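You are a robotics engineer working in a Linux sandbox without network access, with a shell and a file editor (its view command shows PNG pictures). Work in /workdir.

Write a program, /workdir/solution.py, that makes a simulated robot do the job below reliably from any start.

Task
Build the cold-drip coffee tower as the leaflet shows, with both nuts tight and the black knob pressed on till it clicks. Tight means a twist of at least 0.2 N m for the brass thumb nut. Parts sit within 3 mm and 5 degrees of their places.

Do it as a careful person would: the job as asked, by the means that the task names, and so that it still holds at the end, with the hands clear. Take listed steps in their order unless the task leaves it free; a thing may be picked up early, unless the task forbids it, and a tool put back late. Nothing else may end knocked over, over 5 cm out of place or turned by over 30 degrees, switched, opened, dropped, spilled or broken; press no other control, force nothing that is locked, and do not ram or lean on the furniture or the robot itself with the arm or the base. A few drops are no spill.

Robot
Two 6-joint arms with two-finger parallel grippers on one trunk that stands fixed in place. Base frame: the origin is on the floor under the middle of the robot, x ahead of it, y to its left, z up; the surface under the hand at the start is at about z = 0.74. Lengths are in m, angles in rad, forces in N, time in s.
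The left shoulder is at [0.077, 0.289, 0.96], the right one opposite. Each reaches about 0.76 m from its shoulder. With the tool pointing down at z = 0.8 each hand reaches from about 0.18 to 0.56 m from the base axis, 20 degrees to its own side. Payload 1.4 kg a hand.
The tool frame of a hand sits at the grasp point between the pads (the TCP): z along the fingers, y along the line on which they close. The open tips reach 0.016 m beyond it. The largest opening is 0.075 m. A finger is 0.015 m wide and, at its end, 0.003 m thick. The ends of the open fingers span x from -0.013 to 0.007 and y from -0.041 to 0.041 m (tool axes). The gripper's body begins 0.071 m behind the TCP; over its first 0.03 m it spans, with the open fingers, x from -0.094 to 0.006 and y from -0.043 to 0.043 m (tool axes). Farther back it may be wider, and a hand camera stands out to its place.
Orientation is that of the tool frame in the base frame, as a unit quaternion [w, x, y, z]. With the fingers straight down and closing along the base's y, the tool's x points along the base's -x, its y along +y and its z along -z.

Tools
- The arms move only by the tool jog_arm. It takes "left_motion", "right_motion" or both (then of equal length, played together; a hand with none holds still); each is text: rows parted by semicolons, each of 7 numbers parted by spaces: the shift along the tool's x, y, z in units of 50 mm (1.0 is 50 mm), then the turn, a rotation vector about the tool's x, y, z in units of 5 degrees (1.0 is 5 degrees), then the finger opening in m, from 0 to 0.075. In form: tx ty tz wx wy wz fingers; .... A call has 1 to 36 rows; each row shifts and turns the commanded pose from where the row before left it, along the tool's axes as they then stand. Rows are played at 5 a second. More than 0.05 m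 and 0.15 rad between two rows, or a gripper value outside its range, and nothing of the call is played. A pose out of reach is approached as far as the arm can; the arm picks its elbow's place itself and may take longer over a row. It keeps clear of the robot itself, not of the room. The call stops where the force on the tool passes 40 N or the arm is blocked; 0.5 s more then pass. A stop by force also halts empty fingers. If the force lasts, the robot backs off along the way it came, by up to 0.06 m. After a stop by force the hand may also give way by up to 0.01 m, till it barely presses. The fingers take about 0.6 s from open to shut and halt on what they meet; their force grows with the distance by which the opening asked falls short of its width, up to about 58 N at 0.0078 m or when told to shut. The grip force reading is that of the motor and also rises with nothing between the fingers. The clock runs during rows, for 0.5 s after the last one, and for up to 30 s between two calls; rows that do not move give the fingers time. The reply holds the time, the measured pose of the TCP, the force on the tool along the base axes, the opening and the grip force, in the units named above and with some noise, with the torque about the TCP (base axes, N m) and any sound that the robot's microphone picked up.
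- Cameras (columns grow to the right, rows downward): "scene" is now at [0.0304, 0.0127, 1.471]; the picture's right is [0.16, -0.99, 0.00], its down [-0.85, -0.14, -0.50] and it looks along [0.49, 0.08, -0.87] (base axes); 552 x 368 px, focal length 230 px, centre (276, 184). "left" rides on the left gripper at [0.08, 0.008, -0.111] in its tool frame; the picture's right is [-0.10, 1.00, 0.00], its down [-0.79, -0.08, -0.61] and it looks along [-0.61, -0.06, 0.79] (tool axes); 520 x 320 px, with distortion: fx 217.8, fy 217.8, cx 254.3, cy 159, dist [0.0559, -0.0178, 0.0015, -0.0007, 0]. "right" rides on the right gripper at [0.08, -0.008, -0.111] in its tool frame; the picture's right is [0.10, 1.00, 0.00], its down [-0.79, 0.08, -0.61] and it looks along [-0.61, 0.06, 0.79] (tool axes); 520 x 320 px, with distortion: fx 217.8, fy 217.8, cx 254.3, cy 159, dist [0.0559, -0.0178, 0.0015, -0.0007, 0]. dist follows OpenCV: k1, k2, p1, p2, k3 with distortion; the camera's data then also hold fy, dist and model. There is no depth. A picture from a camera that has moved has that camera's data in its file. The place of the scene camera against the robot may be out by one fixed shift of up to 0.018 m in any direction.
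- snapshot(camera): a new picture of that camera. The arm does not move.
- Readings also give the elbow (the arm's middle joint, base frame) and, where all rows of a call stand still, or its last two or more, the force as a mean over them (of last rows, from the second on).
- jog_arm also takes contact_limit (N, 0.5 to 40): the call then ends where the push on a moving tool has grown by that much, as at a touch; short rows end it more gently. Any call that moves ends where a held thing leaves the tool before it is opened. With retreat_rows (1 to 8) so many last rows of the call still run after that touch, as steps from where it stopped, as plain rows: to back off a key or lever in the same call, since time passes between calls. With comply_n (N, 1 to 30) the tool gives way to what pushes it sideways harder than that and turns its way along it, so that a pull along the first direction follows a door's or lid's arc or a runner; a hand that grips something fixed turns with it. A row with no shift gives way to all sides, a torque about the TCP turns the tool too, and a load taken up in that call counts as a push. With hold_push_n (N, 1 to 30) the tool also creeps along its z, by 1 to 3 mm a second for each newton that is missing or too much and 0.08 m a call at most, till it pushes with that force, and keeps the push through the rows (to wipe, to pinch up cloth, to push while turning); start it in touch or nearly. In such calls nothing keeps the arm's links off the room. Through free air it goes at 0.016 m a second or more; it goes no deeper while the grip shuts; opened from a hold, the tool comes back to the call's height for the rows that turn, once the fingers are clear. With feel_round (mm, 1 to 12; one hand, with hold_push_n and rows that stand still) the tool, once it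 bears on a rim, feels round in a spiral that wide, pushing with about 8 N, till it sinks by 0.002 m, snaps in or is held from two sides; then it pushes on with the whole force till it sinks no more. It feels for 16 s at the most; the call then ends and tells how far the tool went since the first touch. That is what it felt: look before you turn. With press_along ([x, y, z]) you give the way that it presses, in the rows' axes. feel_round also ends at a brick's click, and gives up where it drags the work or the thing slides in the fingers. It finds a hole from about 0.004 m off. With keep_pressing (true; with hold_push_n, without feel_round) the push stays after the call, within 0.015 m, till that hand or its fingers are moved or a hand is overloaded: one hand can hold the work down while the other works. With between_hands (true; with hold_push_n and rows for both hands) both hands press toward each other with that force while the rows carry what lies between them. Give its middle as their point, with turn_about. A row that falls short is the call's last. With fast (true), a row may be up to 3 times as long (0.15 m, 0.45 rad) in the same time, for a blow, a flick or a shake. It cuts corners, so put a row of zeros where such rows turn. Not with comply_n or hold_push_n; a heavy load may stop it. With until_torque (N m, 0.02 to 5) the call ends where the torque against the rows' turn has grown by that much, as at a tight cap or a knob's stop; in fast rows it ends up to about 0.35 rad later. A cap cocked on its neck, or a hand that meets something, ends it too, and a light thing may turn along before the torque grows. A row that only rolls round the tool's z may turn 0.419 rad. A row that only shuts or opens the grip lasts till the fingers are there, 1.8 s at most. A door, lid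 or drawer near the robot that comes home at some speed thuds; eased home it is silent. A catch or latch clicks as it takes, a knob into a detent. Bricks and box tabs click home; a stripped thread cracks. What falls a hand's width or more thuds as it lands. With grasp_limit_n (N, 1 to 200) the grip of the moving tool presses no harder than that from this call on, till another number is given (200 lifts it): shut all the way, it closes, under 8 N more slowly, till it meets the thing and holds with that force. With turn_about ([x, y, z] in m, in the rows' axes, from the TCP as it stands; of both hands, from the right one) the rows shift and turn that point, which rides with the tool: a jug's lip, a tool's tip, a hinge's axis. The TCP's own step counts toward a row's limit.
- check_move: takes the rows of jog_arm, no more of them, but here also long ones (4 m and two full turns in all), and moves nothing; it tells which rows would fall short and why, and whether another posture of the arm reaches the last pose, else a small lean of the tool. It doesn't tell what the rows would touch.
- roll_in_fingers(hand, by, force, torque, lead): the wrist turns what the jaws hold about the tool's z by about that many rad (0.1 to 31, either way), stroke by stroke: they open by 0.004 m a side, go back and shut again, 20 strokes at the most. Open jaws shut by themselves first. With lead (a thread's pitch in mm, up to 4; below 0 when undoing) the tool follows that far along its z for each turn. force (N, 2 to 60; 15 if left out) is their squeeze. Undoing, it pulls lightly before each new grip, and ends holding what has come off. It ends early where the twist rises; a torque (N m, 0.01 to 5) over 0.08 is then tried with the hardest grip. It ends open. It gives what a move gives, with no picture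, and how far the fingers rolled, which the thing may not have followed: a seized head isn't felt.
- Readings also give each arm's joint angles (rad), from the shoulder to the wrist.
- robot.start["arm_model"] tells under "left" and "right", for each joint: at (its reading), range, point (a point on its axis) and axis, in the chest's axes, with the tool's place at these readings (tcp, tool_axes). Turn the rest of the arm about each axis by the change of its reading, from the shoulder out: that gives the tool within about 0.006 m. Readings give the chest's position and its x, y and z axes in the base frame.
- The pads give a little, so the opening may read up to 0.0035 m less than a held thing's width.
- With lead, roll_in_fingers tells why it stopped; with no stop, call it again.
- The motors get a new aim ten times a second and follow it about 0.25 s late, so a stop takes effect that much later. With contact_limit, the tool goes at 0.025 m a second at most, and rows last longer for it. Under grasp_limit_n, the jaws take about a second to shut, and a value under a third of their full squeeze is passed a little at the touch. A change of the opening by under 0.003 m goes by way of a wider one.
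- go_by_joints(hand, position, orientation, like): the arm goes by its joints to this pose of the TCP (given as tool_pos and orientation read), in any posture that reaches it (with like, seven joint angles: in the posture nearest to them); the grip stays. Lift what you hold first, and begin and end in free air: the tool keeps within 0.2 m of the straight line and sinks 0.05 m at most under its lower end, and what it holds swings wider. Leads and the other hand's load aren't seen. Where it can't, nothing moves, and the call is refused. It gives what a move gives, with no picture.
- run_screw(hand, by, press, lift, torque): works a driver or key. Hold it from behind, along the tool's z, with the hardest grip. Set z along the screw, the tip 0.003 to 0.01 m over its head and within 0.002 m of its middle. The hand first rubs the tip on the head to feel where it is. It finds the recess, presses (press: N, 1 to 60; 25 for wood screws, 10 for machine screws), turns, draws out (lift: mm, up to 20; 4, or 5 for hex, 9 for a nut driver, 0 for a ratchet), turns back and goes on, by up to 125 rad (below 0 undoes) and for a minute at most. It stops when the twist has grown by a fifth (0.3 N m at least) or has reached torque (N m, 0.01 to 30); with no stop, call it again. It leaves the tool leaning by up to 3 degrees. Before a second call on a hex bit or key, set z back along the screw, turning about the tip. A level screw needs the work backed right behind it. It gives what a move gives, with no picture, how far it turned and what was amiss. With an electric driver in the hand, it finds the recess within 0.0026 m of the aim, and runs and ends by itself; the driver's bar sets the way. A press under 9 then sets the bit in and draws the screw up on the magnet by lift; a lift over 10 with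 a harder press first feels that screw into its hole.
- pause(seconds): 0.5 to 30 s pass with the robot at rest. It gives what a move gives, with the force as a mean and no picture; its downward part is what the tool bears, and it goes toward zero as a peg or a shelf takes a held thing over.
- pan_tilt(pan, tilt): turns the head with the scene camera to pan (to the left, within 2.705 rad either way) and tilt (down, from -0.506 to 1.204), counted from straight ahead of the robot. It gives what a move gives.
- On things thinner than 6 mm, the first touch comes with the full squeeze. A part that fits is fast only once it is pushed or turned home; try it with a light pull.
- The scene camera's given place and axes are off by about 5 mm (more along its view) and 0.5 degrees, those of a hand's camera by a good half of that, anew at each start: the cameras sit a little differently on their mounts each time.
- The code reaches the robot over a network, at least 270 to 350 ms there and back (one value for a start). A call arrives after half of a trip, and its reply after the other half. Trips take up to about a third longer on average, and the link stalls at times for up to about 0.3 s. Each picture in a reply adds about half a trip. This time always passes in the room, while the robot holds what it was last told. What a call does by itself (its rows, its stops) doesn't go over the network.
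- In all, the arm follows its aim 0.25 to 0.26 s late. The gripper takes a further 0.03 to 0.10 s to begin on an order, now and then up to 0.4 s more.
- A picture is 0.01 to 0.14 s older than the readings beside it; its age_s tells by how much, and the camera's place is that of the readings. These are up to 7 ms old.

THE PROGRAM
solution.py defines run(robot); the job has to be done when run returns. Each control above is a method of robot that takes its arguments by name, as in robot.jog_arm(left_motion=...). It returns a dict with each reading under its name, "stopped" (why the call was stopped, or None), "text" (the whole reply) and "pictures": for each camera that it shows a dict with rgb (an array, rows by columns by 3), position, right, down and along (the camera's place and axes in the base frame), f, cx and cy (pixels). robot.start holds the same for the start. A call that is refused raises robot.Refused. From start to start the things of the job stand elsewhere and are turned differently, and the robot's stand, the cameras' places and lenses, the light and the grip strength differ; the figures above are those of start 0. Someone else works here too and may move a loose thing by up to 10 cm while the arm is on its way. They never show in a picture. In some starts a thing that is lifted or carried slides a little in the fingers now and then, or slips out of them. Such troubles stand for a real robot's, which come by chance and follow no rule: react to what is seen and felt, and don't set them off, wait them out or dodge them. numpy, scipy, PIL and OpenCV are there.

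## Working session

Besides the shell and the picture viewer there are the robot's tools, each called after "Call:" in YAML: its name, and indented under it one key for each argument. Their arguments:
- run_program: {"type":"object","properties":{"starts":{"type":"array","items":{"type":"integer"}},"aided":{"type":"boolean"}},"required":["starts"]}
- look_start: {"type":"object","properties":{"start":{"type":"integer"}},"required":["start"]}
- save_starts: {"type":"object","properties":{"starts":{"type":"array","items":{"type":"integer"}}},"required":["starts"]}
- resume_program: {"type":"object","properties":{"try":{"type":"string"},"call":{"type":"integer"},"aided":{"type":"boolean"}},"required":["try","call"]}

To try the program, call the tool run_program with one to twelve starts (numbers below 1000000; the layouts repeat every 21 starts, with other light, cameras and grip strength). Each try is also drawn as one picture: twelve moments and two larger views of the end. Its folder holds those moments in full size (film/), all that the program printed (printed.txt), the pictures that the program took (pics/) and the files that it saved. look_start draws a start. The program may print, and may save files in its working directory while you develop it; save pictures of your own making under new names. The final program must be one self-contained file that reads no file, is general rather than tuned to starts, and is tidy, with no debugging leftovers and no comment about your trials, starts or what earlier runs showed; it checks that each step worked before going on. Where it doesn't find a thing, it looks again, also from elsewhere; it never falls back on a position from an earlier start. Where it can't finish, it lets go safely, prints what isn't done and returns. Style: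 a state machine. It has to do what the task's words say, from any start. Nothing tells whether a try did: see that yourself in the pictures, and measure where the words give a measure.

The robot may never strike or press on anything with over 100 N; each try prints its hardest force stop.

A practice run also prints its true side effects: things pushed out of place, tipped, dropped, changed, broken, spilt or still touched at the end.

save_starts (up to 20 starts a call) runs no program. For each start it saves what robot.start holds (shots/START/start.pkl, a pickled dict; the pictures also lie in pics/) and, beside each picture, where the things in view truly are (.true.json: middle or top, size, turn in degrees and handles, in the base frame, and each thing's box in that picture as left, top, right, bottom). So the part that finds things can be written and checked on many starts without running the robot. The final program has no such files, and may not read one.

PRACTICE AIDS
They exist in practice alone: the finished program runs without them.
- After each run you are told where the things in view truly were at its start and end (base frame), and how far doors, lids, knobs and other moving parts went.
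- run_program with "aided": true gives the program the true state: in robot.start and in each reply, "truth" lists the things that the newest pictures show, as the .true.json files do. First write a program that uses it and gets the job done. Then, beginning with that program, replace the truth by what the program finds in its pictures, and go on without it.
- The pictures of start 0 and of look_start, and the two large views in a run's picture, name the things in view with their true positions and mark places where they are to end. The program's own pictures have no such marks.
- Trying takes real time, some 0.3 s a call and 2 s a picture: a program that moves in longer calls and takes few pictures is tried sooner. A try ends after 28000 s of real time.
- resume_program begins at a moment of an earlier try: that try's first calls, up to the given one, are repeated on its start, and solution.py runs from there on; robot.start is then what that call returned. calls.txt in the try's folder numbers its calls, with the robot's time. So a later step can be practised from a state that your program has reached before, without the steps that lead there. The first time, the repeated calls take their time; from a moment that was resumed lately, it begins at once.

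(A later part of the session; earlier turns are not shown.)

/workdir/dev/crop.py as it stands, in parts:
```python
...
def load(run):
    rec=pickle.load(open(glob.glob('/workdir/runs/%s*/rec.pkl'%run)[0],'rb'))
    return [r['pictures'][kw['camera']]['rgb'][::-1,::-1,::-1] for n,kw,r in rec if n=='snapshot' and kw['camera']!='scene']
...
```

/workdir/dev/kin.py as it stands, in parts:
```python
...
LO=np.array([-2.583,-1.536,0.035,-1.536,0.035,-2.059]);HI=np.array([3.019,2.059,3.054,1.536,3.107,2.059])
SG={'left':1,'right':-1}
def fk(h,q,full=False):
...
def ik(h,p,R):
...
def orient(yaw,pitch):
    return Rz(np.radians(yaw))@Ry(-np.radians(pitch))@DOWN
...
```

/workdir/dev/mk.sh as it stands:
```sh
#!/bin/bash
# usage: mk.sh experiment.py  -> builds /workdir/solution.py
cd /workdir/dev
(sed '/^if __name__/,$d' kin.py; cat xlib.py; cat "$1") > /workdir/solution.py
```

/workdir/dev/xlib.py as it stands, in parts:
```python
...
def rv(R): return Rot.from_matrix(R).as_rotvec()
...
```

```bash
cd /workdir/dev; cat ba.py ba2.py an2.py e2.py; ls ../start0/pics ../shots/0 ../shots/0/pics; cat ../shots/0/pics/*scene.true.json | head -60
```

```text
import pickle,glob,sys,time
from shapes0 import *
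SH=make()
def load(run):
    rec=pickle.load(open(glob.glob('/workdir/runs/%s*/rec.pkl'%run)[0],'rb'))
    last=rec[0][2];out=[];prev=last
    for n,kw,r in rec:
        if 'left_tool_pos' in r: prev=last;last=r
        if n=='snapshot' and kw['camera']!='scene':
            h=kw['camera'];cam=Camera(r['pictures'][h]);cam.hand=h;cam.p0,cam.R0=cam.p.copy(),cam.R.copy()
            cam.tp,cam.tR=np.array(last[h+'_tool_pos']),q2R(last[h+'_orientation']);cam.op=last[h+'_opening'];cam.q=np.delete(last[h+'_joint angles'],2);cam.qprev=np.delete(prev[h+'_joint angles'],2)
            cam.grip=gripper(cam.op,SG[h]);out.append(cam)
    return rec[0][2]['truth'],out
truth,cams=load('004');cams+=load('005')[1][:34]
bodies=[Body(NAMES[t['name']],SH[NAMES[t['name']]],[*t['centre'][:2],t['foot_top_z'][0]],Rz(np.radians(t['yaw']))) for t in truth]
for b in bodies: b.p0=b.p.copy();b.sig=3e-4
def gb(cam):
    dR=cam.R@cam.R0.T
    return Body('grip',cam.grip,cam.p+dR@(cam.tp-cam.p0),dR@cam.tR)
def skew(v): return np.cross(np.eye(3),v[...,None,:]).swapaxes(-1,-2)*-1 if False else np.cross(np.eye(3),v[...,None,:])
def coarse(cam):
    occ=bodies+[gb(cam)]
    E=[visible_edges(cam,b,occ,5) for b in bodies if b.sig<1e-3]
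    X=np.vstack([e[0] for e in E]);T=np.vstack([e[1] for e in E])
    n=normals(cam,X,T);bins=np.round(np.arctan2(n[:,1],n[:,0])/np.pi*12).astype(int)%12
    rng=np.random.default_rng(0)
    uv=cam.project(X);J=cam.jacobian(X)
    piv=cam.tp
    Jc=np.concatenate([-J,-np.cross((X-piv)[:,None,:],J)],2)
    sig=np.array([.004]*3+[.035]*3);best=np.zeros((1,6))
    for blur,scale,N in ((3,1,3000),(2,.4,3000),(1.2,.15,2000),(0.8,.06,2000)):
        M=cam.edge_maps(blur)
        H=best[rng.integers(len(best),size=N)]+rng.normal(size=(N,6))*sig*scale
        U=np.round(uv[None]+np.einsum('nij,hj->hni',Jc,H)).astype(int)
        s=M[bins[None],np.clip(U[...,1],0,cam.h-1),np.clip(U[...,0],0,cam.w-1)].mean(1)
        best=H[np.argsort(-s)[:15]]
    x=best[:5].mean(0);dR=rotm(x[3:]);cam.p=piv+x[:3]+dR@(cam.p-piv);cam.R=dR@cam.R
def draw(cam,k=2):
    im=cv2.resize(cam.rgb[:,:,::-1],None,fx=k,fy=k,interpolation=cv2.INTER_CUBIC)
    im=(255*(im/255.)**.75).astype(np.uint8)
    occ=bodies+[gb(cam)]
    for b in bodies:
        X,T,sil,tag=visible_edges(cam,b,occ,2.5)
        for p in cam.project(X): cv2.circle(im,(int((p[0]+.5)*k),int((p[1]+.5)*k)),1 if k>3 else 0,(0,0,255),-1)
    return im[::-1,::-1].copy()
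if __name__=='__main__':
    t=time.time()
    for c in cams: coarse(c)
    print(time.time()-t)
    pickle.dump([(c.p,c.R) for c in cams],open('cams0.pkl','wb'))
    ims=[draw(cams[j],1) for j in [0,3,5,8,11,17,22,26,28,30,32,35]]
    cv2.imwrite('../tmp/a.png',np.vstack([np.hstack(ims[i*3:i*3+3]) for i in range(4)]))
from ba import *
import os
for c,(p,R) in zip(cams,pickle.load(open('cams0.pkl' if not os.path.exists('cams1.pkl') else 'cams1.pkl','rb'))): c.p,c.R=p,R
def back(cam,u,v,z):
    K=np.array([[cam.f,0,cam.c[0]],[0,cam.f,cam.c[1]],[0,0,1]])
    x=cv2.undistortPoints(np.array([[[519-u,319-v]]],float),K,cam.k)[0,0];d=cam.R@[*x,1]
    p=cam.p+d*(z-cam.p[2])/d[2];p[2]=.74;return p
for n,p in [('knob',back(cams[28],259,174,.764)),('nut',back(cams[28],300,221,.752)),('nut',back(cams[28],245,292,.752)),('lid',back(cams[26],250,220,.756)),('rack',[.558,-.1265,.74]),('needle',[.559,-.1745,.77])]:
    b=Body(n,SH[n],p,Rz(np.radians(-89)));b.p0=b.p.copy();b.sig=.01;bodies.append(b)
if os.path.exists('bod1.pkl'):
    for b,(p,R) in zip(bodies,pickle.load(open('bod1.pkl','rb'))): b.p,b.R=p,R
def solve(iters,sigmas,shape=True):
    idx={};n=6*len(cams)+3*len(bodies)
    for name,ps in SH.items():
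        for k,pc in enumerate(ps):
            if not hasattr(pc,'v0'): pc.v0=pc.v.copy()
            idx[name,k]=n;n+=(2*len(pc.v)+1 if isinstance(pc,Turned) else 4)
    for sigma in sigmas:
        A=np.zeros((n,n));g=np.zeros(n);stats={}
        for ci,cam in enumerate(cams):
            occ=bodies+[gb(cam)]
            for bi,b in enumerate(bodies):
                X,T,sil,tag=visible_edges(cam,b,occ,3)
                if len(X)<3: continue
                uv=cam.project(X);nn=normals(cam,X,T);off,w=cam.nearest_edge(uv,nn,sigma)
                G=np.einsum('ni,nij->nj',nn,cam.jacobian(X))
                cols=list(range(6*ci,6*ci+6))+list(range(6*len(cams)+3*bi,6*len(cams)+3*bi+3))
                J=[-G,-np.cross(X-cam.p,G),G[:,:2],np.cross(X-b.p,G)[:,2:]]
                Gl=G@b.R;Xl=(X-b.p)@b.R
                near=np.linalg.norm(b.p-cam.p)<0.27
                for k,pc in enumerate(b.pieces):
                    m=tag[:,0]==k;i=np.nonzero(m)[0]
                    if isinstance(pc,Turned):
                        S=np.zeros((len(X),2*len(pc.v)+1));u=Xl[m]-pc.at;u[:,2]=0;u=unit(u);gr=(Gl[m]*u).sum(1);gz=Gl[m,2];j=tag[m,1].astype(int);s=tag[m,2];j1=np.minimum(j+1,len(pc.v)-1)
                        S[i,2*j]+=gr*(1-s);S[i,2*j+1]+=gz*(1-s);S[i,2*j1]+=gr*s;S[i,2*j1+1]+=gz*s;S[i,-1]=Gl[m,0]*np.sign(pc.at[0])
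                    else:
                        S=np.zeros((len(X),4));lo,hi=pc.v.min(0),pc.v.max(0);f=(Xl[m]-lo)/(hi-lo)
                        S[i,0]=Gl[m,0]*(2*f[:,0]-1);S[i,1]=Gl[m,1]*(2*f[:,1]-1);S[i,2]=Gl[m,2]*(1-f[:,2])*0;S[i,3]=Gl[m,2]*f[:,2]
                    J.append(S*shape);cols+=list(range(idx[b.name,k],idx[b.name,k]+S.shape[1]))
                J=np.hstack(J);w=w/(1+(off/(sigma*.6))**2)/0.5**2
                A[np.ix_(cols,cols)]+=J.T@(J*w[:,None]);g[cols]+=J.T@(w*off)
                stats.setdefault(b.name,[]).append(off[w>0])
        pr=np.zeros(n);x0=np.zeros(n)
        pr[:6*len(cams)]=np.tile([1/.02**2]*3+[1/.1**2]*3,len(cams))
        for bi,b in enumerate(bodies):
            o=6*len(cams)+3*bi;pr[o:o+3]=[1/b.sig**2*50]*2+[1/.05**2];x0[o:o+2]=(b.p0-b.p)[:2]
        for (name,k),o in idx.items():
            pc=SH[name][k]
            if isinstance(pc,Turned):
                m=2*len(pc.v);pr[o:o+m+1]=1/.0007**2;x0[o:o+m]=(pc.v0-pc.v).ravel()
            else: pr[o:o+4]=1/.001**2
        x=np.linalg.solve(A+np.diag(pr),g+pr*x0);sd=np.sqrt(np.diag(np.linalg.inv(A+np.diag(pr))))
        for ci,cam in enumerate(cams):
            cam.p=cam.p+x[6*ci:6*ci+3];cam.R=rotm(x[6*ci+3:6*ci+6])@cam.R;cam.sd=sd[6*ci:6*ci+6]
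        for bi,b in enumerate(bodies):
            o=6*len(cams)+3*bi;b.p[:2]+=x[o:o+2];b.R=Rz(x[o+2])@b.R
        for (name,k),o in idx.items():
            pc=SH[name][k]
            if isinstance(pc,Turned):
                m=2*len(pc.v);pc.v=pc.v+x[o:o+m].reshape(-1,2);pc.at[0]+=np.sign(pc.at[0])*x[o+m];pc.sd=sd[o:o+m].reshape(-1,2)
            else:
                lo,hi=pc.v.min(0),pc.v.max(0);f=(pc.v-lo)/(hi-lo);pc.v=pc.v+np.c_[(2*f[:,0]-1)*x[o],(2*f[:,1]-1)*x[o+1],f[:,2]*x[o+3]]
            pc.update()
        print(sigma,{k:round(float(np.median(abs(np.concatenate(v)))),2) for k,v in stats.items()},flush=True)
def report():
    for name,ps in SH.items():
        for pc in ps:
            if isinstance(pc,Turned): print(name,round(pc.at[0]*1e3,1),' '.join('(%.1f%s,%.1f%s)'%(v[0]*1e3,'?' if s[0]>3e-4 else '',v[1]*1e3,'?' if s[1]>3e-4 else '') for v,s in zip(pc.v,pc.sd)))
            else: print(name,(pc.v.max(0)*[2,2,1]*1e3).round(1))
    for b in bodies: print(b.name,b.p,((b.p-b.p0)*1e3).round(1),round(np.degrees(np.arctan2(b.R[1,0],b.R[0,0])),1))
def zoom(ci,name,k=0,size=390):
    cam=cams[ci];b=[b for b in bodies if b.name==name][k];occ=bodies+[gb(cam)]
    X,T,sil,tag=visible_edges(cam,b,occ,2.5);uv=cam.project(X)
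    c=(uv.min(0)+uv.max(0))/2;h=np.ptp(uv,axis=0).max()/2+8;s=size/2/h
    M=np.array([[-s,0,size/2+s*c[0]],[0,-s,size/2+s*c[1]]])
    im=cv2.warpAffine(cam.rgb[:,:,::-1],M,(size,size),flags=cv2.INTER_CUBIC);im=(255*(im/255.)**.7).astype(np.uint8)
    for p in uv@M[:,:2].T+M[:,2]: cv2.circle(im,(int(round(p[0])),int(round(p[1]))),1,(0,0,255),-1)
    return im
if __name__=='__main__':
    solve(0,[2,1.5],False);solve(0,[2,2,1.5,1.5,1,1,1]);report()
    pickle.dump([(c.p,c.R) for c in cams],open('cams1.pkl','wb'));pickle.dump([(b.p,b.R) for b in bodies],open('bod1.pkl','wb'))
    pickle.dump([dict(hand=c.hand,p=c.p,R=c.R,p0=c.p0,R0=c.R0,tp=c.tp,tR=c.tR,q=c.q,qprev=c.qprev,sd=c.sd) for c in cams],open('poses.pkl','wb'))
    ims=[zoom(*a) for a in [(55,'base'),(43,'dish'),(47,'flask'),(47,'shelf',1),(52,'filter'),(54,'collar'),(54,'amber'),(55,'funnel'),(60,'lid'),(61,'nut',1),(62,'knob'),(65,'needle'),(29,'base'),(64,'rack'),(61,'carafe'),(64,'pillar',1)]]
    cv2.imwrite('../tmp/a.png',np.vstack([np.hstack(ims[i*4:i*4+4]) for i in range(4)]))
import pickle,sys
from geo import *
P=pickle.load(open(sys.argv[1] if len(sys.argv)>1 else 'poses.pkl','rb'))
def feats(h,d):
    q=d['q'];p,R,pts,ax=fk(h,q,True);c=d['tp']
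    J=np.vstack([np.cross(ax,c-pts).T,ax.T])
    m=[(0.5*(pts[1]+pts[2]),1.3,1),(0.5*(pts[2]+pts[3]),1.0,2),(0.5*(pts[3]+pts[4]),0.45,3),(pts[4],0.4,4),(p-0.1*R[:,2]-0.04*R[:,0],0.7,5)]
    tau=np.array([sum(ax[j]@np.cross(x-pts[j],[0,0,-9.81*w]) for x,w,k in m if k>=j) for j in range(6)])
    F={'off':(J,.03),'grav':((J*tau)[:,1:],.005),'gain':(J*(q-[.3,.2,1.9,.7,1.57,0]),.01),'back':(J*np.sign(d['q']-d['qprev']),.003),
       'gsign':((J*np.tanh(tau/.05))[:,3:],.003),
       'basep':(np.vstack([np.eye(3),np.zeros((3,3))]),.003),'baser':(np.vstack([np.cross(np.eye(3),c-pts[0]).T,np.eye(3)])[:,:2],.005),
       'mountp':(np.vstack([R,np.zeros((3,3))]),.003),'mountr':(np.vstack([np.cross(R.T,c-d['p0']).T,R]),.005),
       'sin':(np.hstack([J*np.sin(2*q),J*np.cos(2*q)]),.003)}
    return F
for h in SG:
    D=[d for d in P if d['hand']==h]
    E=[]
    for d in D:
        dR=d['R']@d['R0'].T;E.append(np.r_[d['p']+dR@(d['tp']-d['p0'])-d['tp'],rotv(dR)])
    E=np.array(E);FS=[feats(h,d) for d in D]
    for keys in (['off'],['off','mountp','mountr'],['off','mountp','mountr','grav'],['off','mountp','mountr','basep','baser'],['off','mountp','mountr','grav','basep','baser'],['off','mountp','mountr','grav','back'],['off','mountp','mountr','grav','gain'],['off','mountp','mountr','grav','basep','baser','gain','back','gsign'],['off','mountp','mountr','grav','basep','baser','gain','back','gsign','sin']):
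        A=np.array([np.hstack([F[k][0]*F[k][1] for k in keys]) for F in FS]);sc=np.concatenate([[FS[0][k][1]]*FS[0][k][0].shape[1] for k in keys])
        w=np.array([1/5e-4]*3+[1/2e-3]*3)
        res=[]
        def fit(I):
            M=(A[I]*w[None,:,None]).reshape(-1,A.shape[2]);y=(E[I]*w).ravel()
            return np.linalg.solve(M.T@M+np.eye(A.shape[2]),M.T@y)
        for i in range(len(D)): res.append(E[i]-A[i]@fit(np.arange(len(D))!=i))
        res=np.array(res);r=np.sqrt((res**2).mean(0));x=fit(np.arange(len(D)))*sc
        print(h,keys,'LOO',(r[:3]*1e3).round(2),np.degrees(r[3:]).round(2))
        if len(keys) in (4,9):
            o=0
            for k in keys:
                n=FS[0][k][0].shape[1];print('    ',k,(x[o:o+n]*1e3).round(1));o+=n
L=[(0.25,0.2,1.0,0,0),(0.36,0.17,1.0,-30,40),(0.425,0.125,1.005,-30,40),(0.425,0.125,1.005,-30,20),(0.36,0.2,1.0,-20,30),(0.45,0.3,0.9,0,30),(0.47,0.315,0.80,10,35),(0.53,0.31,0.84,30,40),(0.553,0.345,0.865,30,20),(0.5,0.26,0.86,0,30),(0.55,0.25,0.79,0,30),(0.45,0.27,0.9,0,30),
(0.37,0.235,0.845,-10,25),(0.385,0.235,0.845,-10,0),(0.3,0.3,0.86,0,10),(0.3,0.335,0.815,0,15),(0.285,0.2,0.80,-30,20),(0.275,0.15,0.795,-40,30),(0.3,0.0,0.795,-50,35),(0.28,0.1,0.9,-30,10),(0.22,0.3,0.98,0,0)]
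R=[(0.28,-0.15,0.98,0,0),(0.29,-0.13,0.79,30,20),(0.34,-0.165,0.795,30,30),(0.42,-0.18,0.795,15,35),(0.46,-0.14,0.80,15,35),(0.47,-0.16,0.87,15,40),(0.54,-0.16,0.89,15,30),(0.545,-0.19,0.885,15,55),(0.46,-0.16,0.9,15,30),(0.38,-0.10,0.84,30,30),(0.33,0.0,0.80,50,35),(0.3,-0.1,0.95,30,10),(0.22,-0.3,0.98,0,0)]
def run(robot):
    robot=Log(robot); m=Mover(robot)
    try:
        m.move('right',[0.22,-0.3,0.98],orient(0,0))
        for h,P in (('left',L),('right',R)):
            for x,y,z,yaw,pit in P:
                m.move(h,[x,y,z],orient(yaw,pit),hold=1)
                r=robot.snapshot(camera=h)
        robot.snapshot(camera='scene')
        m.move('right',[0.28,-0.1,1.02],orient(70,30))
        m.move('left',[0.28,0.15,1.0],orient(0,10))
        for op in (0.075,0.05,0.025,0.0):
            m.move('left',[0.28,0.15,1.0],orient(0,10),op=op,hold=3)
            robot.snapshot(camera='left');robot.snapshot(camera='right')
        m.move('left',[0.28,0.15,1.0],orient(-70,10),op=0.075)
        robot.snapshot(camera='left');robot.snapshot(camera='right')
        m.move('left',[0.28,0.15,1.02],orient(-70,30),op=0.075)
        for op in (0.075,0.05,0.025,0.0):
            m.move('right',[0.28,-0.1,1.0],orient(0,10),op=op,hold=3)
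            robot.snapshot(camera='left');robot.snapshot(camera='right')
    finally:
        robot.save()
../shots/0:
pics
start.pkl

../shots/0/pics:
000_left.json
000_left.png
000_left.true.json
000_right.json
000_right.png
000_right.true.json
000_scene.json
000_scene.png
000_scene.true.json

../start0/pics:
000_left.json
000_left.png
000_right.json
000_right.png
000_scene.json
000_scene.png
{"time_s": 0.0, "things": [{"name": "tower base", "centre": [0.447, 0.053, 0.857], "size": [0.164, 0.096, 0.234], "yaw": -84.0, "tilt": 0, "foot_top_z": [0.74, 0.974], "box": [264, 141, 314, 196]}, {"name": "cork mat", "centre": [0.326, 0.053, 0.745], "size": [0.06, 0.06, 0.01], "yaw": 98.0, "tilt": 0, "foot_top_z": [0.74, 0.75], "box": [274, 205, 292, 223]}, {"name": "glass carafe", "centre": [0.385, -0.086, 0.769], "size": [0.058, 0.058, 0.058], "yaw": 160.0, "tilt": 0, "foot_top_z": [0.74, 0.798], "box": [317, 189, 338, 212]}, {"name": "white funnel lid", "centre": [0.274, -0.028, 0.747], "size": [0.058, 0.058, 0.015], "yaw": -94.0, "tilt": 0, "foot_top_z": [0.74, 0.755], "box": [297, 223, 315, 241]}, {"name": "wooden pillar", "centre": [0.533, -0.079, 0.793], "size": [0.018, 0.018, 0.09], "yaw": -89.0, "tilt": 0, "foot_top_z": [0.748, 0.838], "box": [324, 151, 333, 170]}, {"name": "wooden pillar", "centre": [0.534, -0.127, 0.793], "size": [0.018, 0.018, 0.09], "yaw": -89.0, "tilt": 0, "foot_top_z": [0.748, 0.838], "box": [337, 159, 342, 171]}, {"name": "wooden pillar", "centre": [0.581, -0.078, 0.793], "size": [0.018, 0.018, 0.09], "yaw": -89.0, "tilt": 0, "foot_top_z": [0.748, 0.838], "box": [324, 140, 334, 159]}, {"name": "wooden pillar", "centre": [0.582, -0.126, 0.793], "size": [0.018, 0.018, 0.09], "yaw": -89.0, "tilt": 0, "foot_top_z": [0.748, 0.838], "box": [337, 148, 341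, 160]}, {"name": "tower shelf", "centre": [0.558, 0.059, 0.745], "size": [0.152, 0.058, 0.01], "yaw": -94.0, "tilt": 0, "foot_top_z": [0.74, 0.75], "box": [274, 151, 309, 168]}, {"name": "black collar", "centre": [0.259, 0.155, 0.748], "size": [0.05, 0.05, 0.016], "yaw": -44.0, "tilt": 0, "foot_top_z": [0.74, 0.756], "box": [241, 220, 257, 236]}, {"name": "tower shelf", "centre": [0.553, 0.251, 0.745], "size": [0.152, 0.058, 0.01], "yaw": -89.0, "tilt": 0, "foot_top_z": [0.74, 0.75], "box": [220, 145, 237, 159]}, {"name": "black collar", "centre": [0.276, 0.255, 0.748], "size": [0.05, 0.05, 0.016], "yaw": -110.0, "tilt": 0, "foot_top_z": [0.74, 0.756], "box": [213, 211, 229, 226]}, {"name": "amber grounds cylinder", "centre": [0.366, 0.228, 0.773], "size": [0.052, 0.052, 0.066], "yaw": 26.0, "tilt": 0, "foot_top_z": [0.74, 0.806], "box": [225, 182, 243, 202]}, {"name": "ceramic filter disc", "centre": [0.292, 0.341, 0.761], "size": [0.043, 0.043, 0.043], "yaw": 8.0, "tilt": 0, "foot_top_z": [0.74, 0.783], "box": [192, 205, 205, 218]}, {"name": "steel drip dish", "centre": [0.458, 0.315, 0.747], "size": [0.052, 0.052, 0.014], "yaw": 67.0, "tilt": 0, "foot_top_z": [0.74, 0.754], "box": [211, 165, 226, 177]}, {"name": "blue water flask", "centre": [0.553, 0.391, 0.779], "size": [0.058, 0.058, 0.078], "yaw": 3.0, "tilt": 0, "foot_top_z": [0.74, 0.818], "box": [194, 133, 213, 153]}]}
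```

View /workdir/start0/pics/000_scene.png

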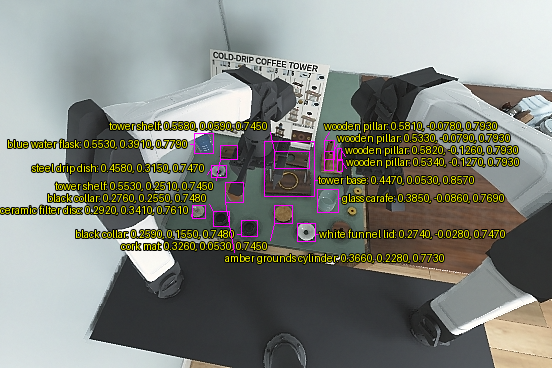

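View /workdir/runs/005_start0/film.png

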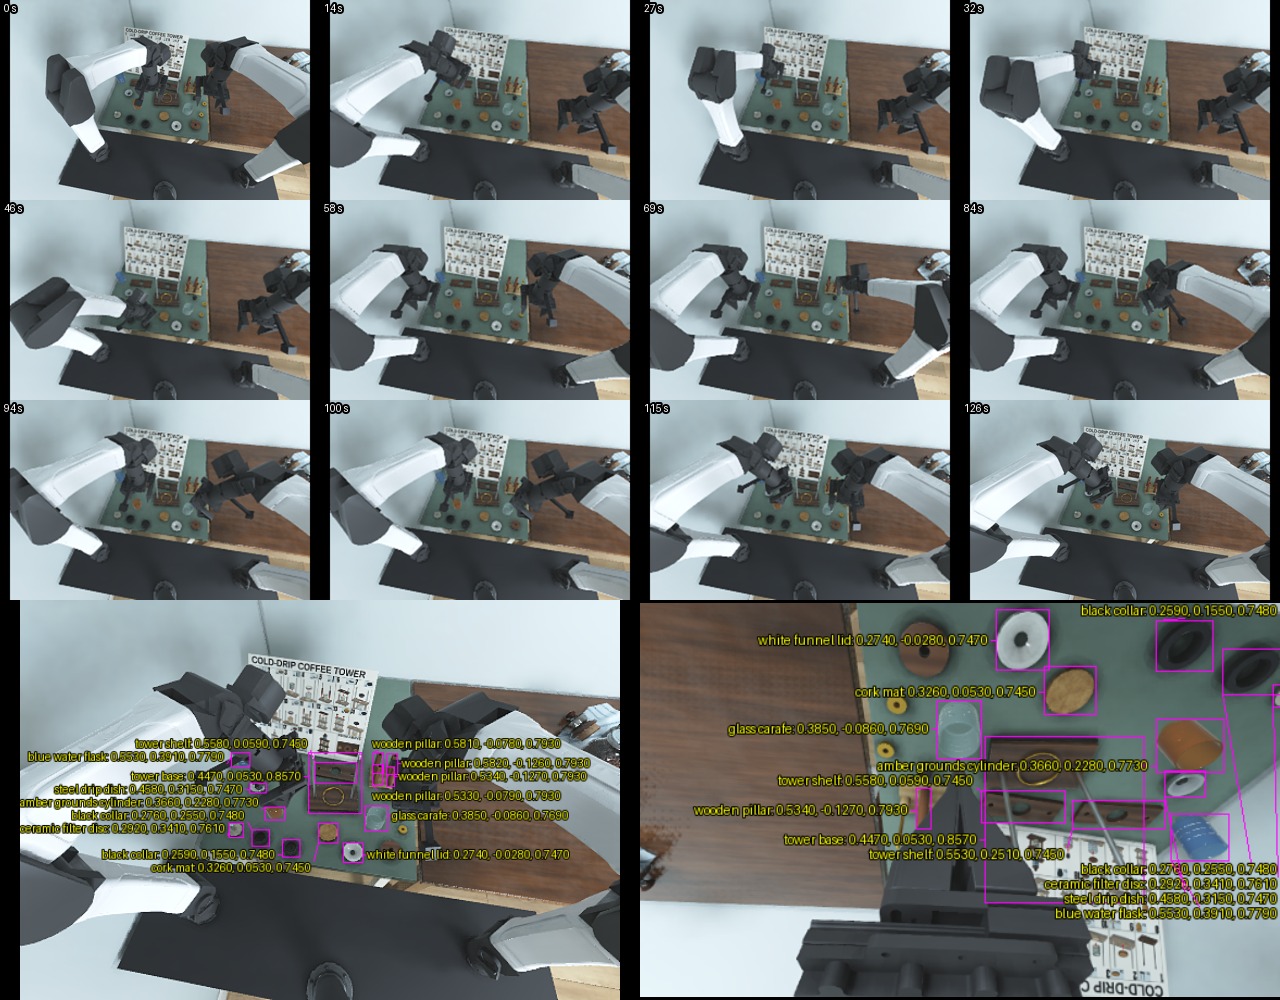

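```bash
cd /workdir/dev; cat crop.py; python3 - <<'E'
import cv2,glob,numpy as np
fs=sorted(glob.glob('/workdir/runs/005_start0/pics/*.png'))
print(len(fs),fs[:8])
ims=[cv2.imread(f)[::-1,::-1] for f in fs if 'scene' not in f]
sel=[3,4,5,6]
a=[cv2.resize(ims[i],None,fx=1.6,fy=1.6,interpolation=cv2.INTER_CUBIC) for i in sel]
cv2.imwrite('../tmp/a.png',np.vstack([np.hstack(a[:2]),np.hstack(a[2:])]))
E
```

```text
import pickle,cv2,numpy as np,glob,sys
def load(run):
    rec=pickle.load(open(glob.glob('/workdir/runs/%s*/rec.pkl'%run)[0],'rb'))
    return [r['pictures'][kw['camera']]['rgb'][::-1,::-1,::-1] for n,kw,r in rec if n=='snapshot' and kw['camera']!='scene']
def sheet(ims,items,out,size=390,cols=4,gam=0.75):
    T=[]
    for i,x,y,h in items:
        c=cv2.getRectSubPix(np.ascontiguousarray(ims[i]),(2*h,2*h),(x,y))
        c=cv2.resize(c,(size,size),interpolation=cv2.INTER_CUBIC)
        c=(255*(c/255.)**gam).astype(np.uint8); T.append(c)
    while len(T)%cols: T.append(T[0]*0)
    cv2.imwrite(out,np.vstack([np.hstack(T[i:i+cols]) for i in range(0,len(T),cols)]))
56 ['/workdir/runs/005_start0/pics/000_left.png', '/workdir/runs/005_start0/pics/000_right.png', '/workdir/runs/005_start0/pics/000_scene.png', '/workdir/runs/005_start0/pics/003_left.png', '/workdir/runs/005_start0/pics/006_left.png', '/workdir/runs/005_start0/pics/008_left.png', '/workdir/runs/005_start0/pics/010_left.png', '/workdir/runs/005_start0/pics/013_left.png']
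```

View /workdir/tmp/a.png

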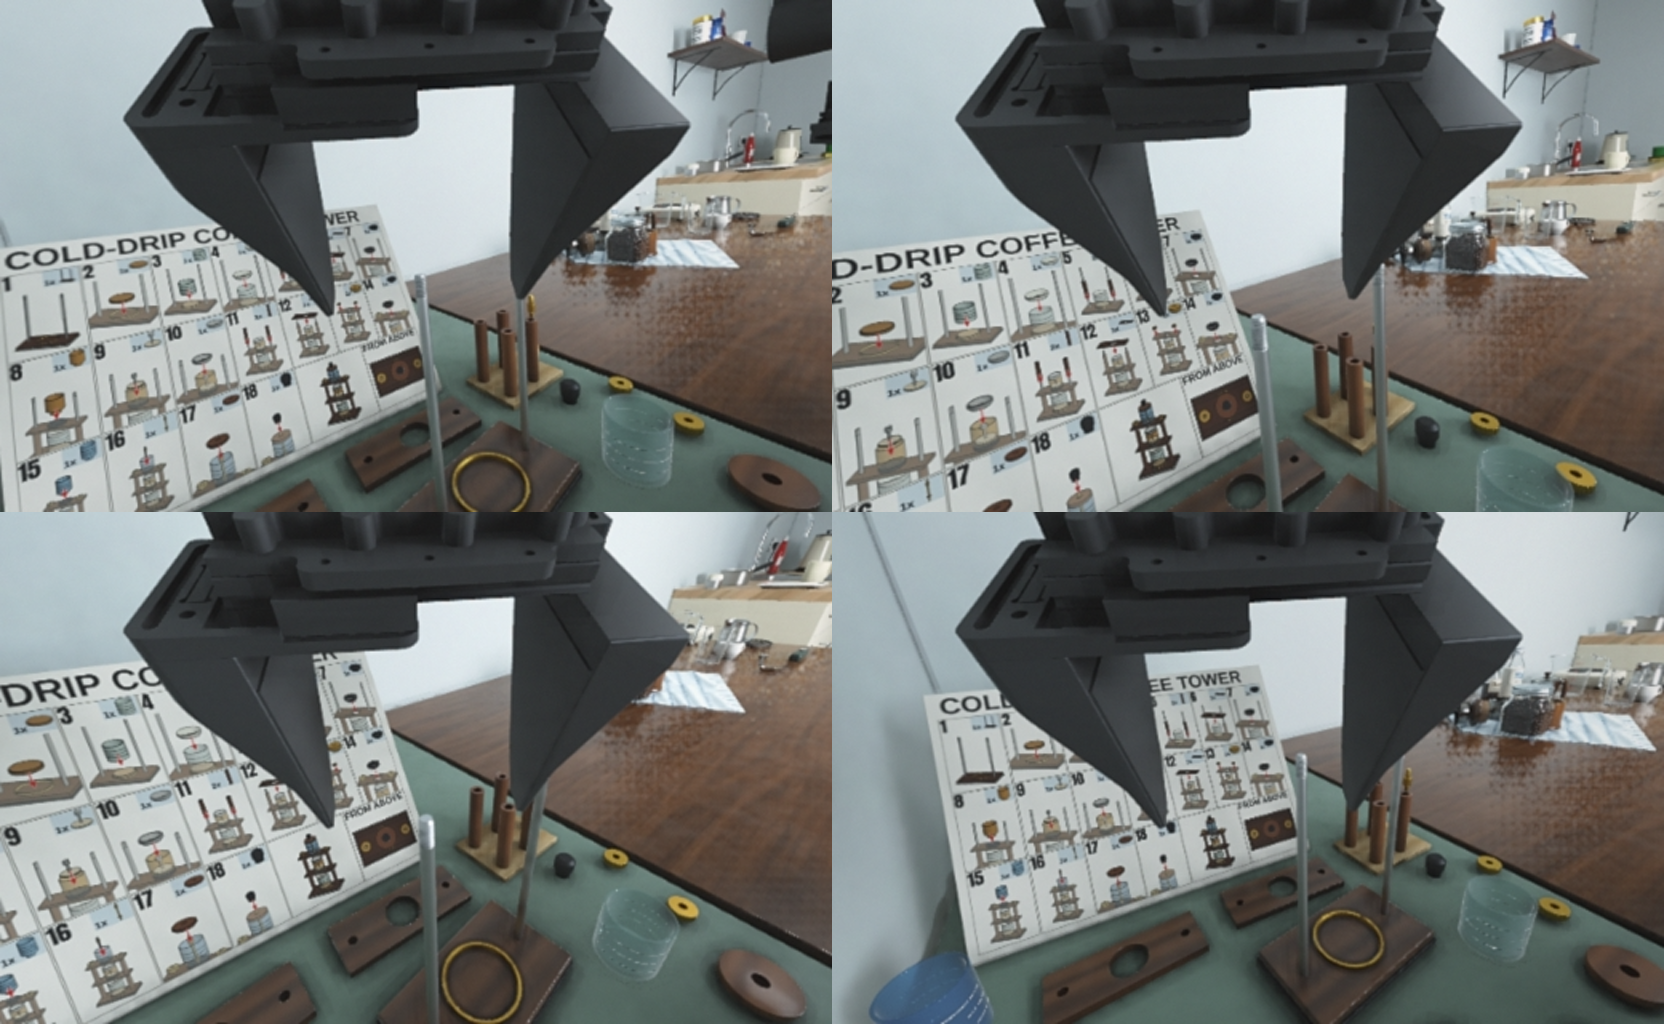

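```bash
cd /workdir/dev; python3 - <<'E'
from crop import *
ims=load('005')
sel=[6,10,13,17,22,23,24,25,26,27,28,31]
cv2.imwrite('../tmp/a.png',np.vstack([np.hstack([ims[j] for j in sel[i*3:i*3+3]]) for i in range(4)]))
E
```

```text
(no output)
```

View /workdir/tmp/a.png

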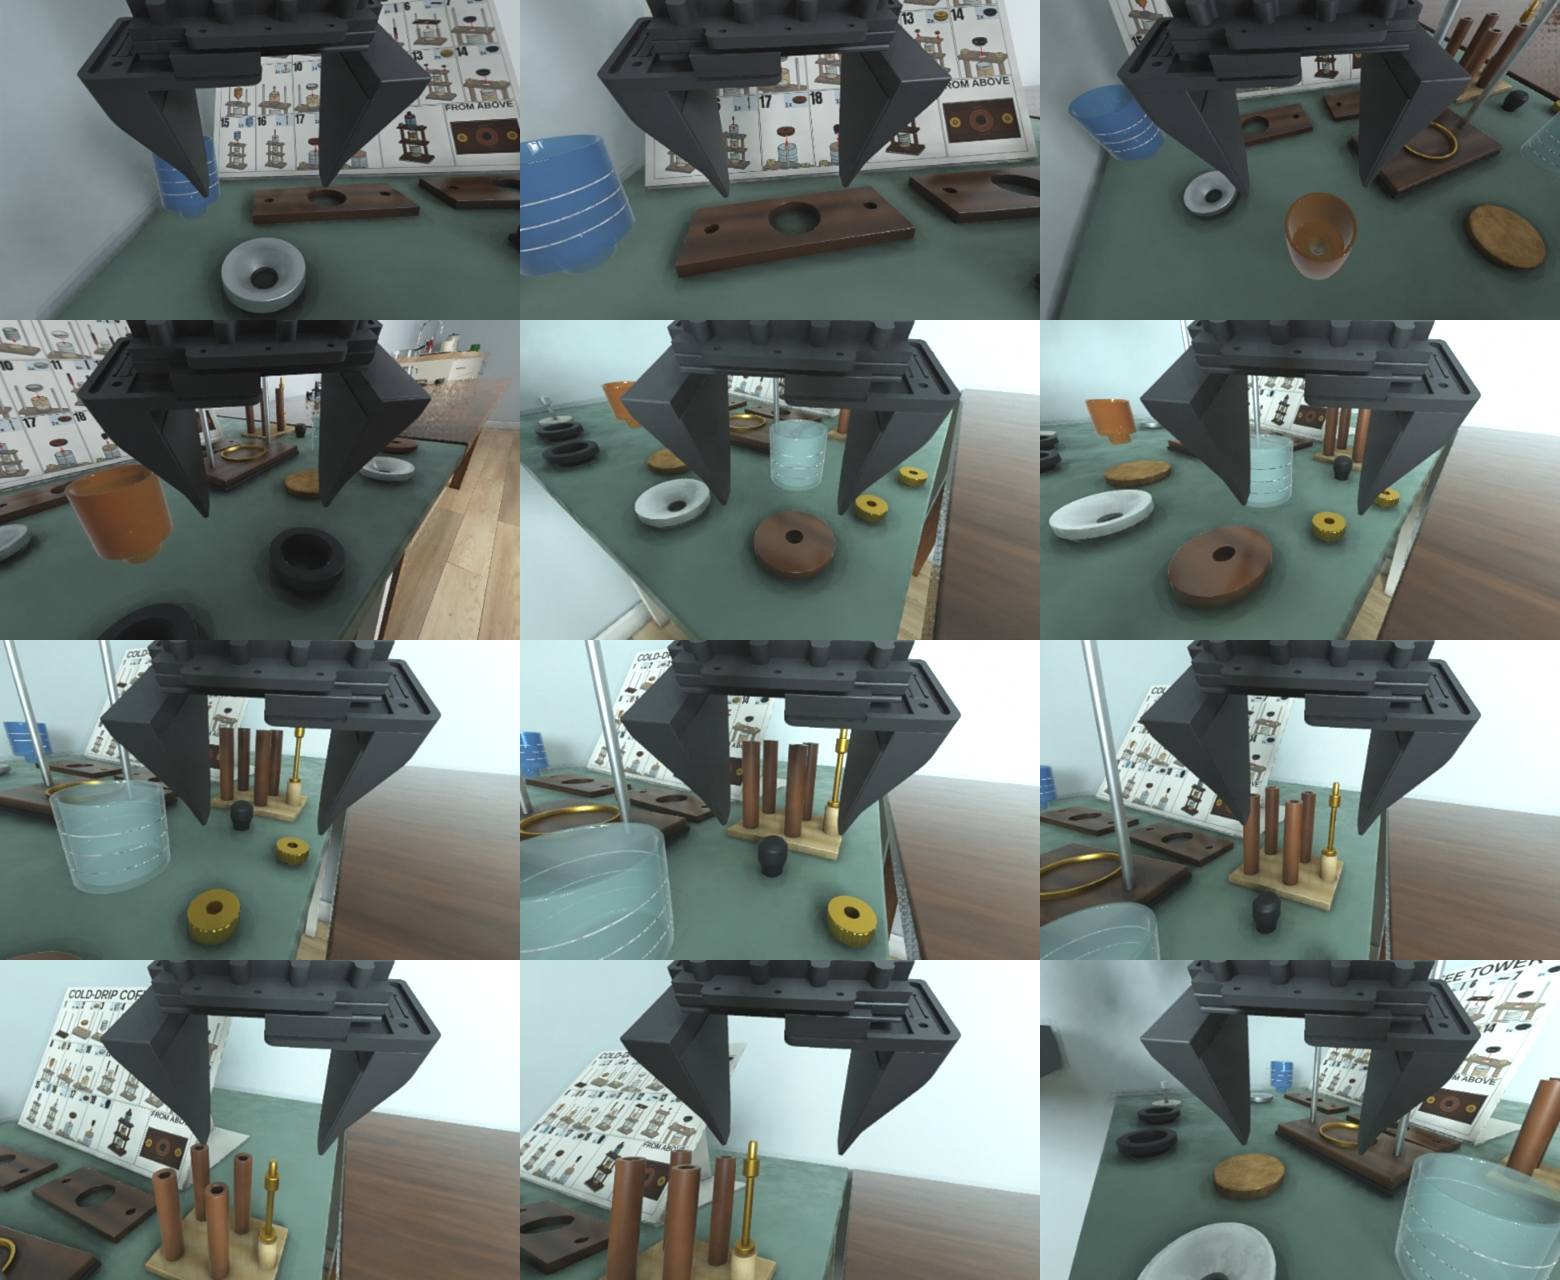

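```bash
cd /workdir/dev; cat > e3.py <<'E'
def R2q(R):
    q=Rot.from_matrix(R).as_quat(); return [float(q[3]),float(q[0]),float(q[1]),float(q[2])]
class JM:
    def __init__(s,robot): s.r=robot; s.c={}; s.log=[]
    def sync(s,h,q):
        p,R=fk(h,q); r=s.r.go_by_joints(hand=h,position=[float(x) for x in p],orientation=R2q(R)); s.c[h]=np.array(q); s.log.append(('sync',{h:np.array(q)},r)); print(r['text'][-300:])
    def rows(s,h,qs,op=0.075):
        out=[];p0,R0=fk(h,s.c[h])
        for q in qs:
            p,R=fk(h,q); out.append(' '.join('%.6f'%x for x in [*(R0.T@(p-p0)/0.05),*(np.degrees(rv(R0.T@R))/5),op])); p0,R0=p,R
        s.c[h]=np.array(qs[-1]); return ';'.join(out)
    def go(s,tag,Q,n=1,hold=0):
        kw={h+'_motion':s.rows(h,[s.c[h]+(q-s.c[h])*min(1,(i+1)/n) for i in range(n+hold)]) for h,q in Q.items()}
        r=s.r.jog_arm(**kw); s.log.append((tag,{h:q.copy() for h,q in Q.items()},r))
        if r['stopped']: print(tag,r['text'])
        return r
def run(robot):
    m=JM(robot); t=time.time()
    try:
        Q={'left':ik('left',[0.40,0.22,1.06],orient(-15,40)),'right':ik('right',[0.40,-0.33,0.90],orient(0,30))}
        for h in SG: m.sync(h,Q[h])
        st=np.array([1,2,2,2,2,2])*1e-3
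        for sgn,n in ((1,20),(-1,30),(1,26)):
            for i in range(n):
                Q={h:q+sgn*st for h,q in Q.items()}; m.go('step',Q)
            for i in range(2): m.go('hold',Q,1,8)
        rng=np.random.default_rng(1)
        for k in range(40):
            while True:
                N={'left':ik('left',rng.uniform([0.33,0.12,1.05],[0.48,0.25,1.12]),orient(rng.uniform(-50,10),rng.uniform(20,50))),'right':ik('right',rng.uniform([0.3,-0.45,0.86],[0.62,-0.3,1.05]),orient(rng.uniform(-40,30),rng.uniform(0,60)))}
                if all(q is not None and (q>LO+.15).all() and (q<HI-.3).all() for q in N.values()): break
            n=int(max(np.abs(N[h]-Q[h]).sum() for h in SG)/0.13)+2
            Q=N; m.go('big',Q,n); m.go('hold',Q,1,2)
    finally:
        print('real',time.time()-t)
        pickle.dump(m.log,open('rec.pkl','wb'))
E
./mk.sh e3.py
```

```text
(no output)
```

Call:
run_program:
  starts: [0,1,2]
  aided: true

```text
start 0: the program crashed; ended at 208 s after 117 calls; force stops 0; side effects: none; picture: runs/006_start0/film.png
truly, at the start (base frame, m): tower base middle [0.447, 0.053, 0.857], turned -84.0 degrees; cork mat middle [0.326, 0.053, 0.745], turned 98.0 degrees; glass carafe middle [0.385, -0.086, 0.769], turned 160.0 degrees; white funnel lid middle [0.274, -0.028, 0.747], turned -94.0 degrees; wooden pillar middle [0.533, -0.079, 0.793], turned -89.0 degrees; wooden pillar middle [0.534, -0.127, 0.793], turned -89.0 degrees; wooden pillar middle [0.581, -0.078, 0.793], turned -89.0 degrees; wooden pillar middle [0.582, -0.126, 0.793], turned -89.0 degrees; tower shelf middle [0.558, 0.059, 0.745], turned -94.0 degrees; black collar middle [0.259, 0.155, 0.748], turned -44.0 degrees; tower shelf middle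 [0.553, 0.251, 0.745], turned -89.0 degrees; black collar middle [0.276, 0.255, 0.748], turned -110.0 degrees; amber grounds cylinder middle [0.366, 0.228, 0.773], turned 26.0 degrees; ceramic filter disc middle [0.292, 0.341, 0.761], turned 8.0 degrees; steel drip dish middle [0.458, 0.315, 0.747], turned 67.0 degrees; blue water flask middle [0.553, 0.391, 0.779], turned 3.0 degrees
truly, at the end (base frame, m): tower base middle [0.447, 0.053, 0.857], turned -84.0 degrees; cork mat middle [0.326, 0.053, 0.745], turned 98.0 degrees; glass carafe middle [0.385, -0.086, 0.769], turned 160.0 degrees; white funnel lid middle [0.274, -0.028, 0.747], turned -94.0 degrees; wooden pillar middle [0.533, -0.079, 0.793], turned -89.0 degrees; wooden pillar middle [0.534, -0.127, 0.793], turned -89.0 degrees; wooden pillar middle [0.581, -0.078, 0.793], turned -89.0 degrees; wooden pillar middle [0.582, -0.126, 0.793], turned -89.0 degrees; tower shelf middle [0.558, 0.059, 0.745], turned -94.0 degrees; black collar middle [0.259, 0.155, 0.748], turned -44.0 degrees; tower shelf middle [0.553, 0.251, 0.745], turned -89.0 degrees; black collar middle [0.276, 0.255, 0.748], turned -110.0 degrees; amber grounds cylinder middle [0.366, 0.228, 0.773], turned 26.0 degrees; ceramic filter disc middle [0.292, 0.341, 0.761], turned 8.0 degrees; steel drip dish middle [0.458, 0.315, 0.747], turned 67.0 degrees; blue water flask middle [0.553, 0.391, 0.779], turned 3.0 degrees
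.02, -0.01]
right_opening: 0.0748
right_grasp_force: 0.1
right_joint angles: [0.529, 0.246, 0.0, 1.504, 1.391, 1.557, 0.513]
right_elbow: [0.1335, -0.2557, 1.2162]
chest position: [-0.0, -0.0, 0.96]
chest axes: [[1.0, 0.0, 0.0001], [0.0, 1.0, 0.0], [-0.0001, 0.0, 1.0]]
head pan, tilt: [0.164, 1.047]
 -0.02]
right_opening: 0.0748
right_grasp_force: 0.1
right_joint angles: [-0.098, 0.045, 0.0, 2.152, 0.504, 1.545, -0.037]
right_elbow: [0.0911, -0.3027, 1.2244]
chest position: [0.0001, -0.0, 0.96]
chest axes: [[1.0, -0.0001, 0.0], [0.0001, 1.0, 0.0], [0.0, 0.0, 1.0]]
head pan, tilt: [0.164, 1.047]
real 139.63800930976868
Traceback (most recent call last):
  File "solution.py", line 107, in run
    Q=N; m.go('big',Q,n); m.go('hold',Q,1,2)
         ~~~~^^^^^^^^^^^
  File "solution.py", line 88, in go
    r=s.r.jog_arm(**kw); s.log.append((tag,{h:q.copy() for h,q in Q.items()},r))
Refused: the rows must be a list of 1 to 36 entries

start 1: the program crashed; ended at 201 s after 117 calls; force stops 0; side effects: none; picture: runs/006_start1/film.png
truly, at the start (base frame, m): tower base middle [0.366, 0.067, 0.857], turned -101.0 degrees; cork mat middle [0.235, 0.088, 0.745], turned -81.0 degrees; glass carafe middle [0.354, -0.156, 0.769], turned -77.0 degrees; white funnel lid middle [0.238, -0.046, 0.747], turned -79.0 degrees; wooden pillar middle [0.489, -0.069, 0.793], turned -81.0 degrees; wooden pillar middle [0.496, -0.117, 0.793], turned -81.0 degrees; wooden pillar middle [0.536, -0.062, 0.793], turned -81.0 degrees; wooden pillar middle [0.544, -0.109, 0.793], turned -81.0 degrees; tower shelf middle [0.483, 0.073, 0.745], turned -94.0 degrees; black collar middle [0.25, 0.182, 0.748], turned 81.0 degrees; tower shelf middle [0.502, 0.266, 0.745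], turned -73.0 degrees; black collar middle [0.215, 0.28, 0.748], turned 39.0 degrees; amber grounds cylinder middle [0.373, 0.257, 0.773], turned -168.0 degrees; ceramic filter disc middle [0.294, 0.251, 0.761], turned 180.0 degrees; steel drip dish middle [0.223, 0.376, 0.747], turned -90.0 degrees; blue water flask middle [0.394, 0.372, 0.779], turned -97.0 degrees
truly, at the end (base frame, m): tower base middle [0.366, 0.067, 0.857], turned -101.0 degrees; cork mat middle [0.235, 0.088, 0.745], turned -81.0 degrees; glass carafe middle [0.354, -0.156, 0.769], turned -77.0 degrees; white funnel lid middle [0.238, -0.046, 0.747], turned -79.0 degrees; wooden pillar middle [0.489, -0.069, 0.793], turned -81.0 degrees; wooden pillar middle [0.496, -0.117, 0.793], turned -81.0 degrees; wooden pillar middle [0.536, -0.062, 0.793], turned -81.0 degrees; wooden pillar middle [0.544, -0.109, 0.793], turned -81.0 degrees; tower shelf middle [0.483, 0.073, 0.745], turned -94.0 degrees; black collar middle [0.25, 0.182, 0.748], turned 81.0 degrees; tower shelf middle [0.502, 0.266, 0.745], turned -73.0 degrees; black collar middle [0.215, 0.28, 0.748], turned 39.0 degrees; amber grounds cylinder middle [0.373, 0.257, 0.773], turned -168.0 degrees; ceramic filter disc middle [0.294, 0.251, 0.761], turned 180.0 degrees; steel drip dish middle [0.223, 0.376, 0.747], turned -90.0 degrees; blue water flask middle [0.394, 0.372, 0.779], turned -97.0 degrees
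 -0.03]
right_opening: 0.075
right_grasp_force: 0.1
right_joint angles: [0.565, 0.302, 0.0, 1.524, 1.312, 1.573, 0.548]
right_elbow: [0.1421, -0.2448, 1.2104]
chest position: [-0.0001, 0.0001, 0.9599]
chest axes: [[1.0, 0.0, 0.0001], [0.0, 1.0, 0.0], [-0.0001, 0.0, 1.0]]
head pan, tilt: [0.3, 1.121]
05, -0.03]
right_opening: 0.075
right_grasp_force: 0.0
right_joint angles: [-0.101, 0.04, 0.0, 2.152, 0.501, 1.543, -0.037]
right_elbow: [0.091, -0.3022, 1.2226]
chest position: [-0.0, 0.0001, 0.9599]
chest axes: [[1.0, -0.0001, 0.0], [0.0001, 1.0, 0.0], [0.0, 0.0, 1.0]]
head pan, tilt: [0.3, 1.121]
real 134.0897376537323
Traceback (most recent call last):
  File "solution.py", line 107, in run
    Q=N; m.go('big',Q,n); m.go('hold',Q,1,2)
         ~~~~^^^^^^^^^^^
  File "solution.py", line 88, in go
    r=s.r.jog_arm(**kw); s.log.append((tag,{h:q.copy() for h,q in Q.items()},r))
Refused: the rows must be a list of 1 to 36 entries

start 2: the program crashed; ended at 207 s after 117 calls; force stops 0; side effects: none; picture: runs/006_start2/film.png
truly, at the start (base frame, m): tower base middle [0.382, 0.078, 0.857], turned -95.0 degrees; cork mat middle [0.272, 0.096, 0.745], turned -72.0 degrees; glass carafe middle [0.384, -0.104, 0.769], turned -91.0 degrees; white funnel lid middle [0.269, -0.02, 0.747], turned -88.0 degrees; wooden pillar middle [0.478, -0.097, 0.793], turned -71.0 degrees; wooden pillar middle [0.494, -0.143, 0.793], turned -71.0 degrees; wooden pillar middle [0.523, -0.082, 0.793], turned -71.0 degrees; wooden pillar middle [0.539, -0.127, 0.793], turned -71.0 degrees; tower shelf middle [0.528, 0.055, 0.745], turned -78.0 degrees; black collar middle [0.216, 0.179, 0.748], turned -96.0 degrees; tower shelf middle [0.508, 0.244, 0.745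], turned -70.0 degrees; black collar middle [0.215, 0.248, 0.748], turned -93.0 degrees; amber grounds cylinder middle [0.348, 0.275, 0.773], turned 58.0 degrees; ceramic filter disc middle [0.466, 0.387, 0.761], turned -107.0 degrees; steel drip dish middle [0.217, 0.336, 0.747], turned 90.0 degrees; blue water flask middle [0.291, 0.384, 0.779], turned -92.0 degrees
truly, at the end (base frame, m): tower base middle [0.382, 0.078, 0.857], turned -95.0 degrees; cork mat middle [0.272, 0.096, 0.745], turned -72.0 degrees; glass carafe middle [0.384, -0.104, 0.769], turned -91.0 degrees; white funnel lid middle [0.269, -0.02, 0.747], turned -88.0 degrees; wooden pillar middle [0.478, -0.097, 0.793], turned -71.0 degrees; wooden pillar middle [0.494, -0.143, 0.793], turned -71.0 degrees; wooden pillar middle [0.523, -0.082, 0.793], turned -71.0 degrees; wooden pillar middle [0.539, -0.127, 0.793], turned -71.0 degrees; tower shelf middle [0.528, 0.055, 0.745], turned -78.0 degrees; black collar middle [0.216, 0.179, 0.748], turned -96.0 degrees; tower shelf middle [0.508, 0.244, 0.745], turned -70.0 degrees; black collar middle [0.215, 0.248, 0.748], turned -93.0 degrees; amber grounds cylinder middle [0.348, 0.275, 0.773], turned 58.0 degrees; ceramic filter disc middle [0.466, 0.387, 0.761], turned -107.0 degrees; steel drip dish middle [0.217, 0.336, 0.747], turned 90.0 degrees; blue water flask middle [0.291, 0.384, 0.779], turned -92.0 degrees
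0.03]
right_opening: 0.075
right_grasp_force: 0.2
right_joint angles: [0.494, 0.195, 0.0, 1.662, 1.281, 1.56, 0.487]
right_elbow: [0.1247, -0.2671, 1.2216]
chest position: [-0.0001, -0.0002, 0.9602]
chest axes: [[1.0, 0.0001, 0.0], [-0.0001, 1.0, 0.0], [0.0, 0.0, 1.0]]
head pan, tilt: [0.257, 1.089]
0.04]
right_opening: 0.075
right_grasp_force: 0.2
right_joint angles: [-0.099, 0.042, 0.0, 2.157, 0.497, 1.541, -0.038]
right_elbow: [0.0933, -0.3039, 1.2243]
chest position: [-0.0, -0.0002, 0.9602]
chest axes: [[1.0, -0.0001, 0.0], [0.0001, 1.0, 0.0], [0.0, 0.0, 1.0]]
head pan, tilt: [0.257, 1.089]
real 140.5759949684143
Traceback (most recent call last):
  File "solution.py", line 107, in run
    Q=N; m.go('big',Q,n); m.go('hold',Q,1,2)
         ~~~~^^^^^^^^^^^
  File "solution.py", line 88, in go
    r=s.r.jog_arm(**kw); s.log.append((tag,{h:q.copy() for h,q in Q.items()},r))
Refused: the rows must be a list of 1 to 36 entries
```

```bash
ls /workdir/runs
```

```text
002_start1
003_start0
004_start0
005_start0
006_start0
006_start1
006_start2
```

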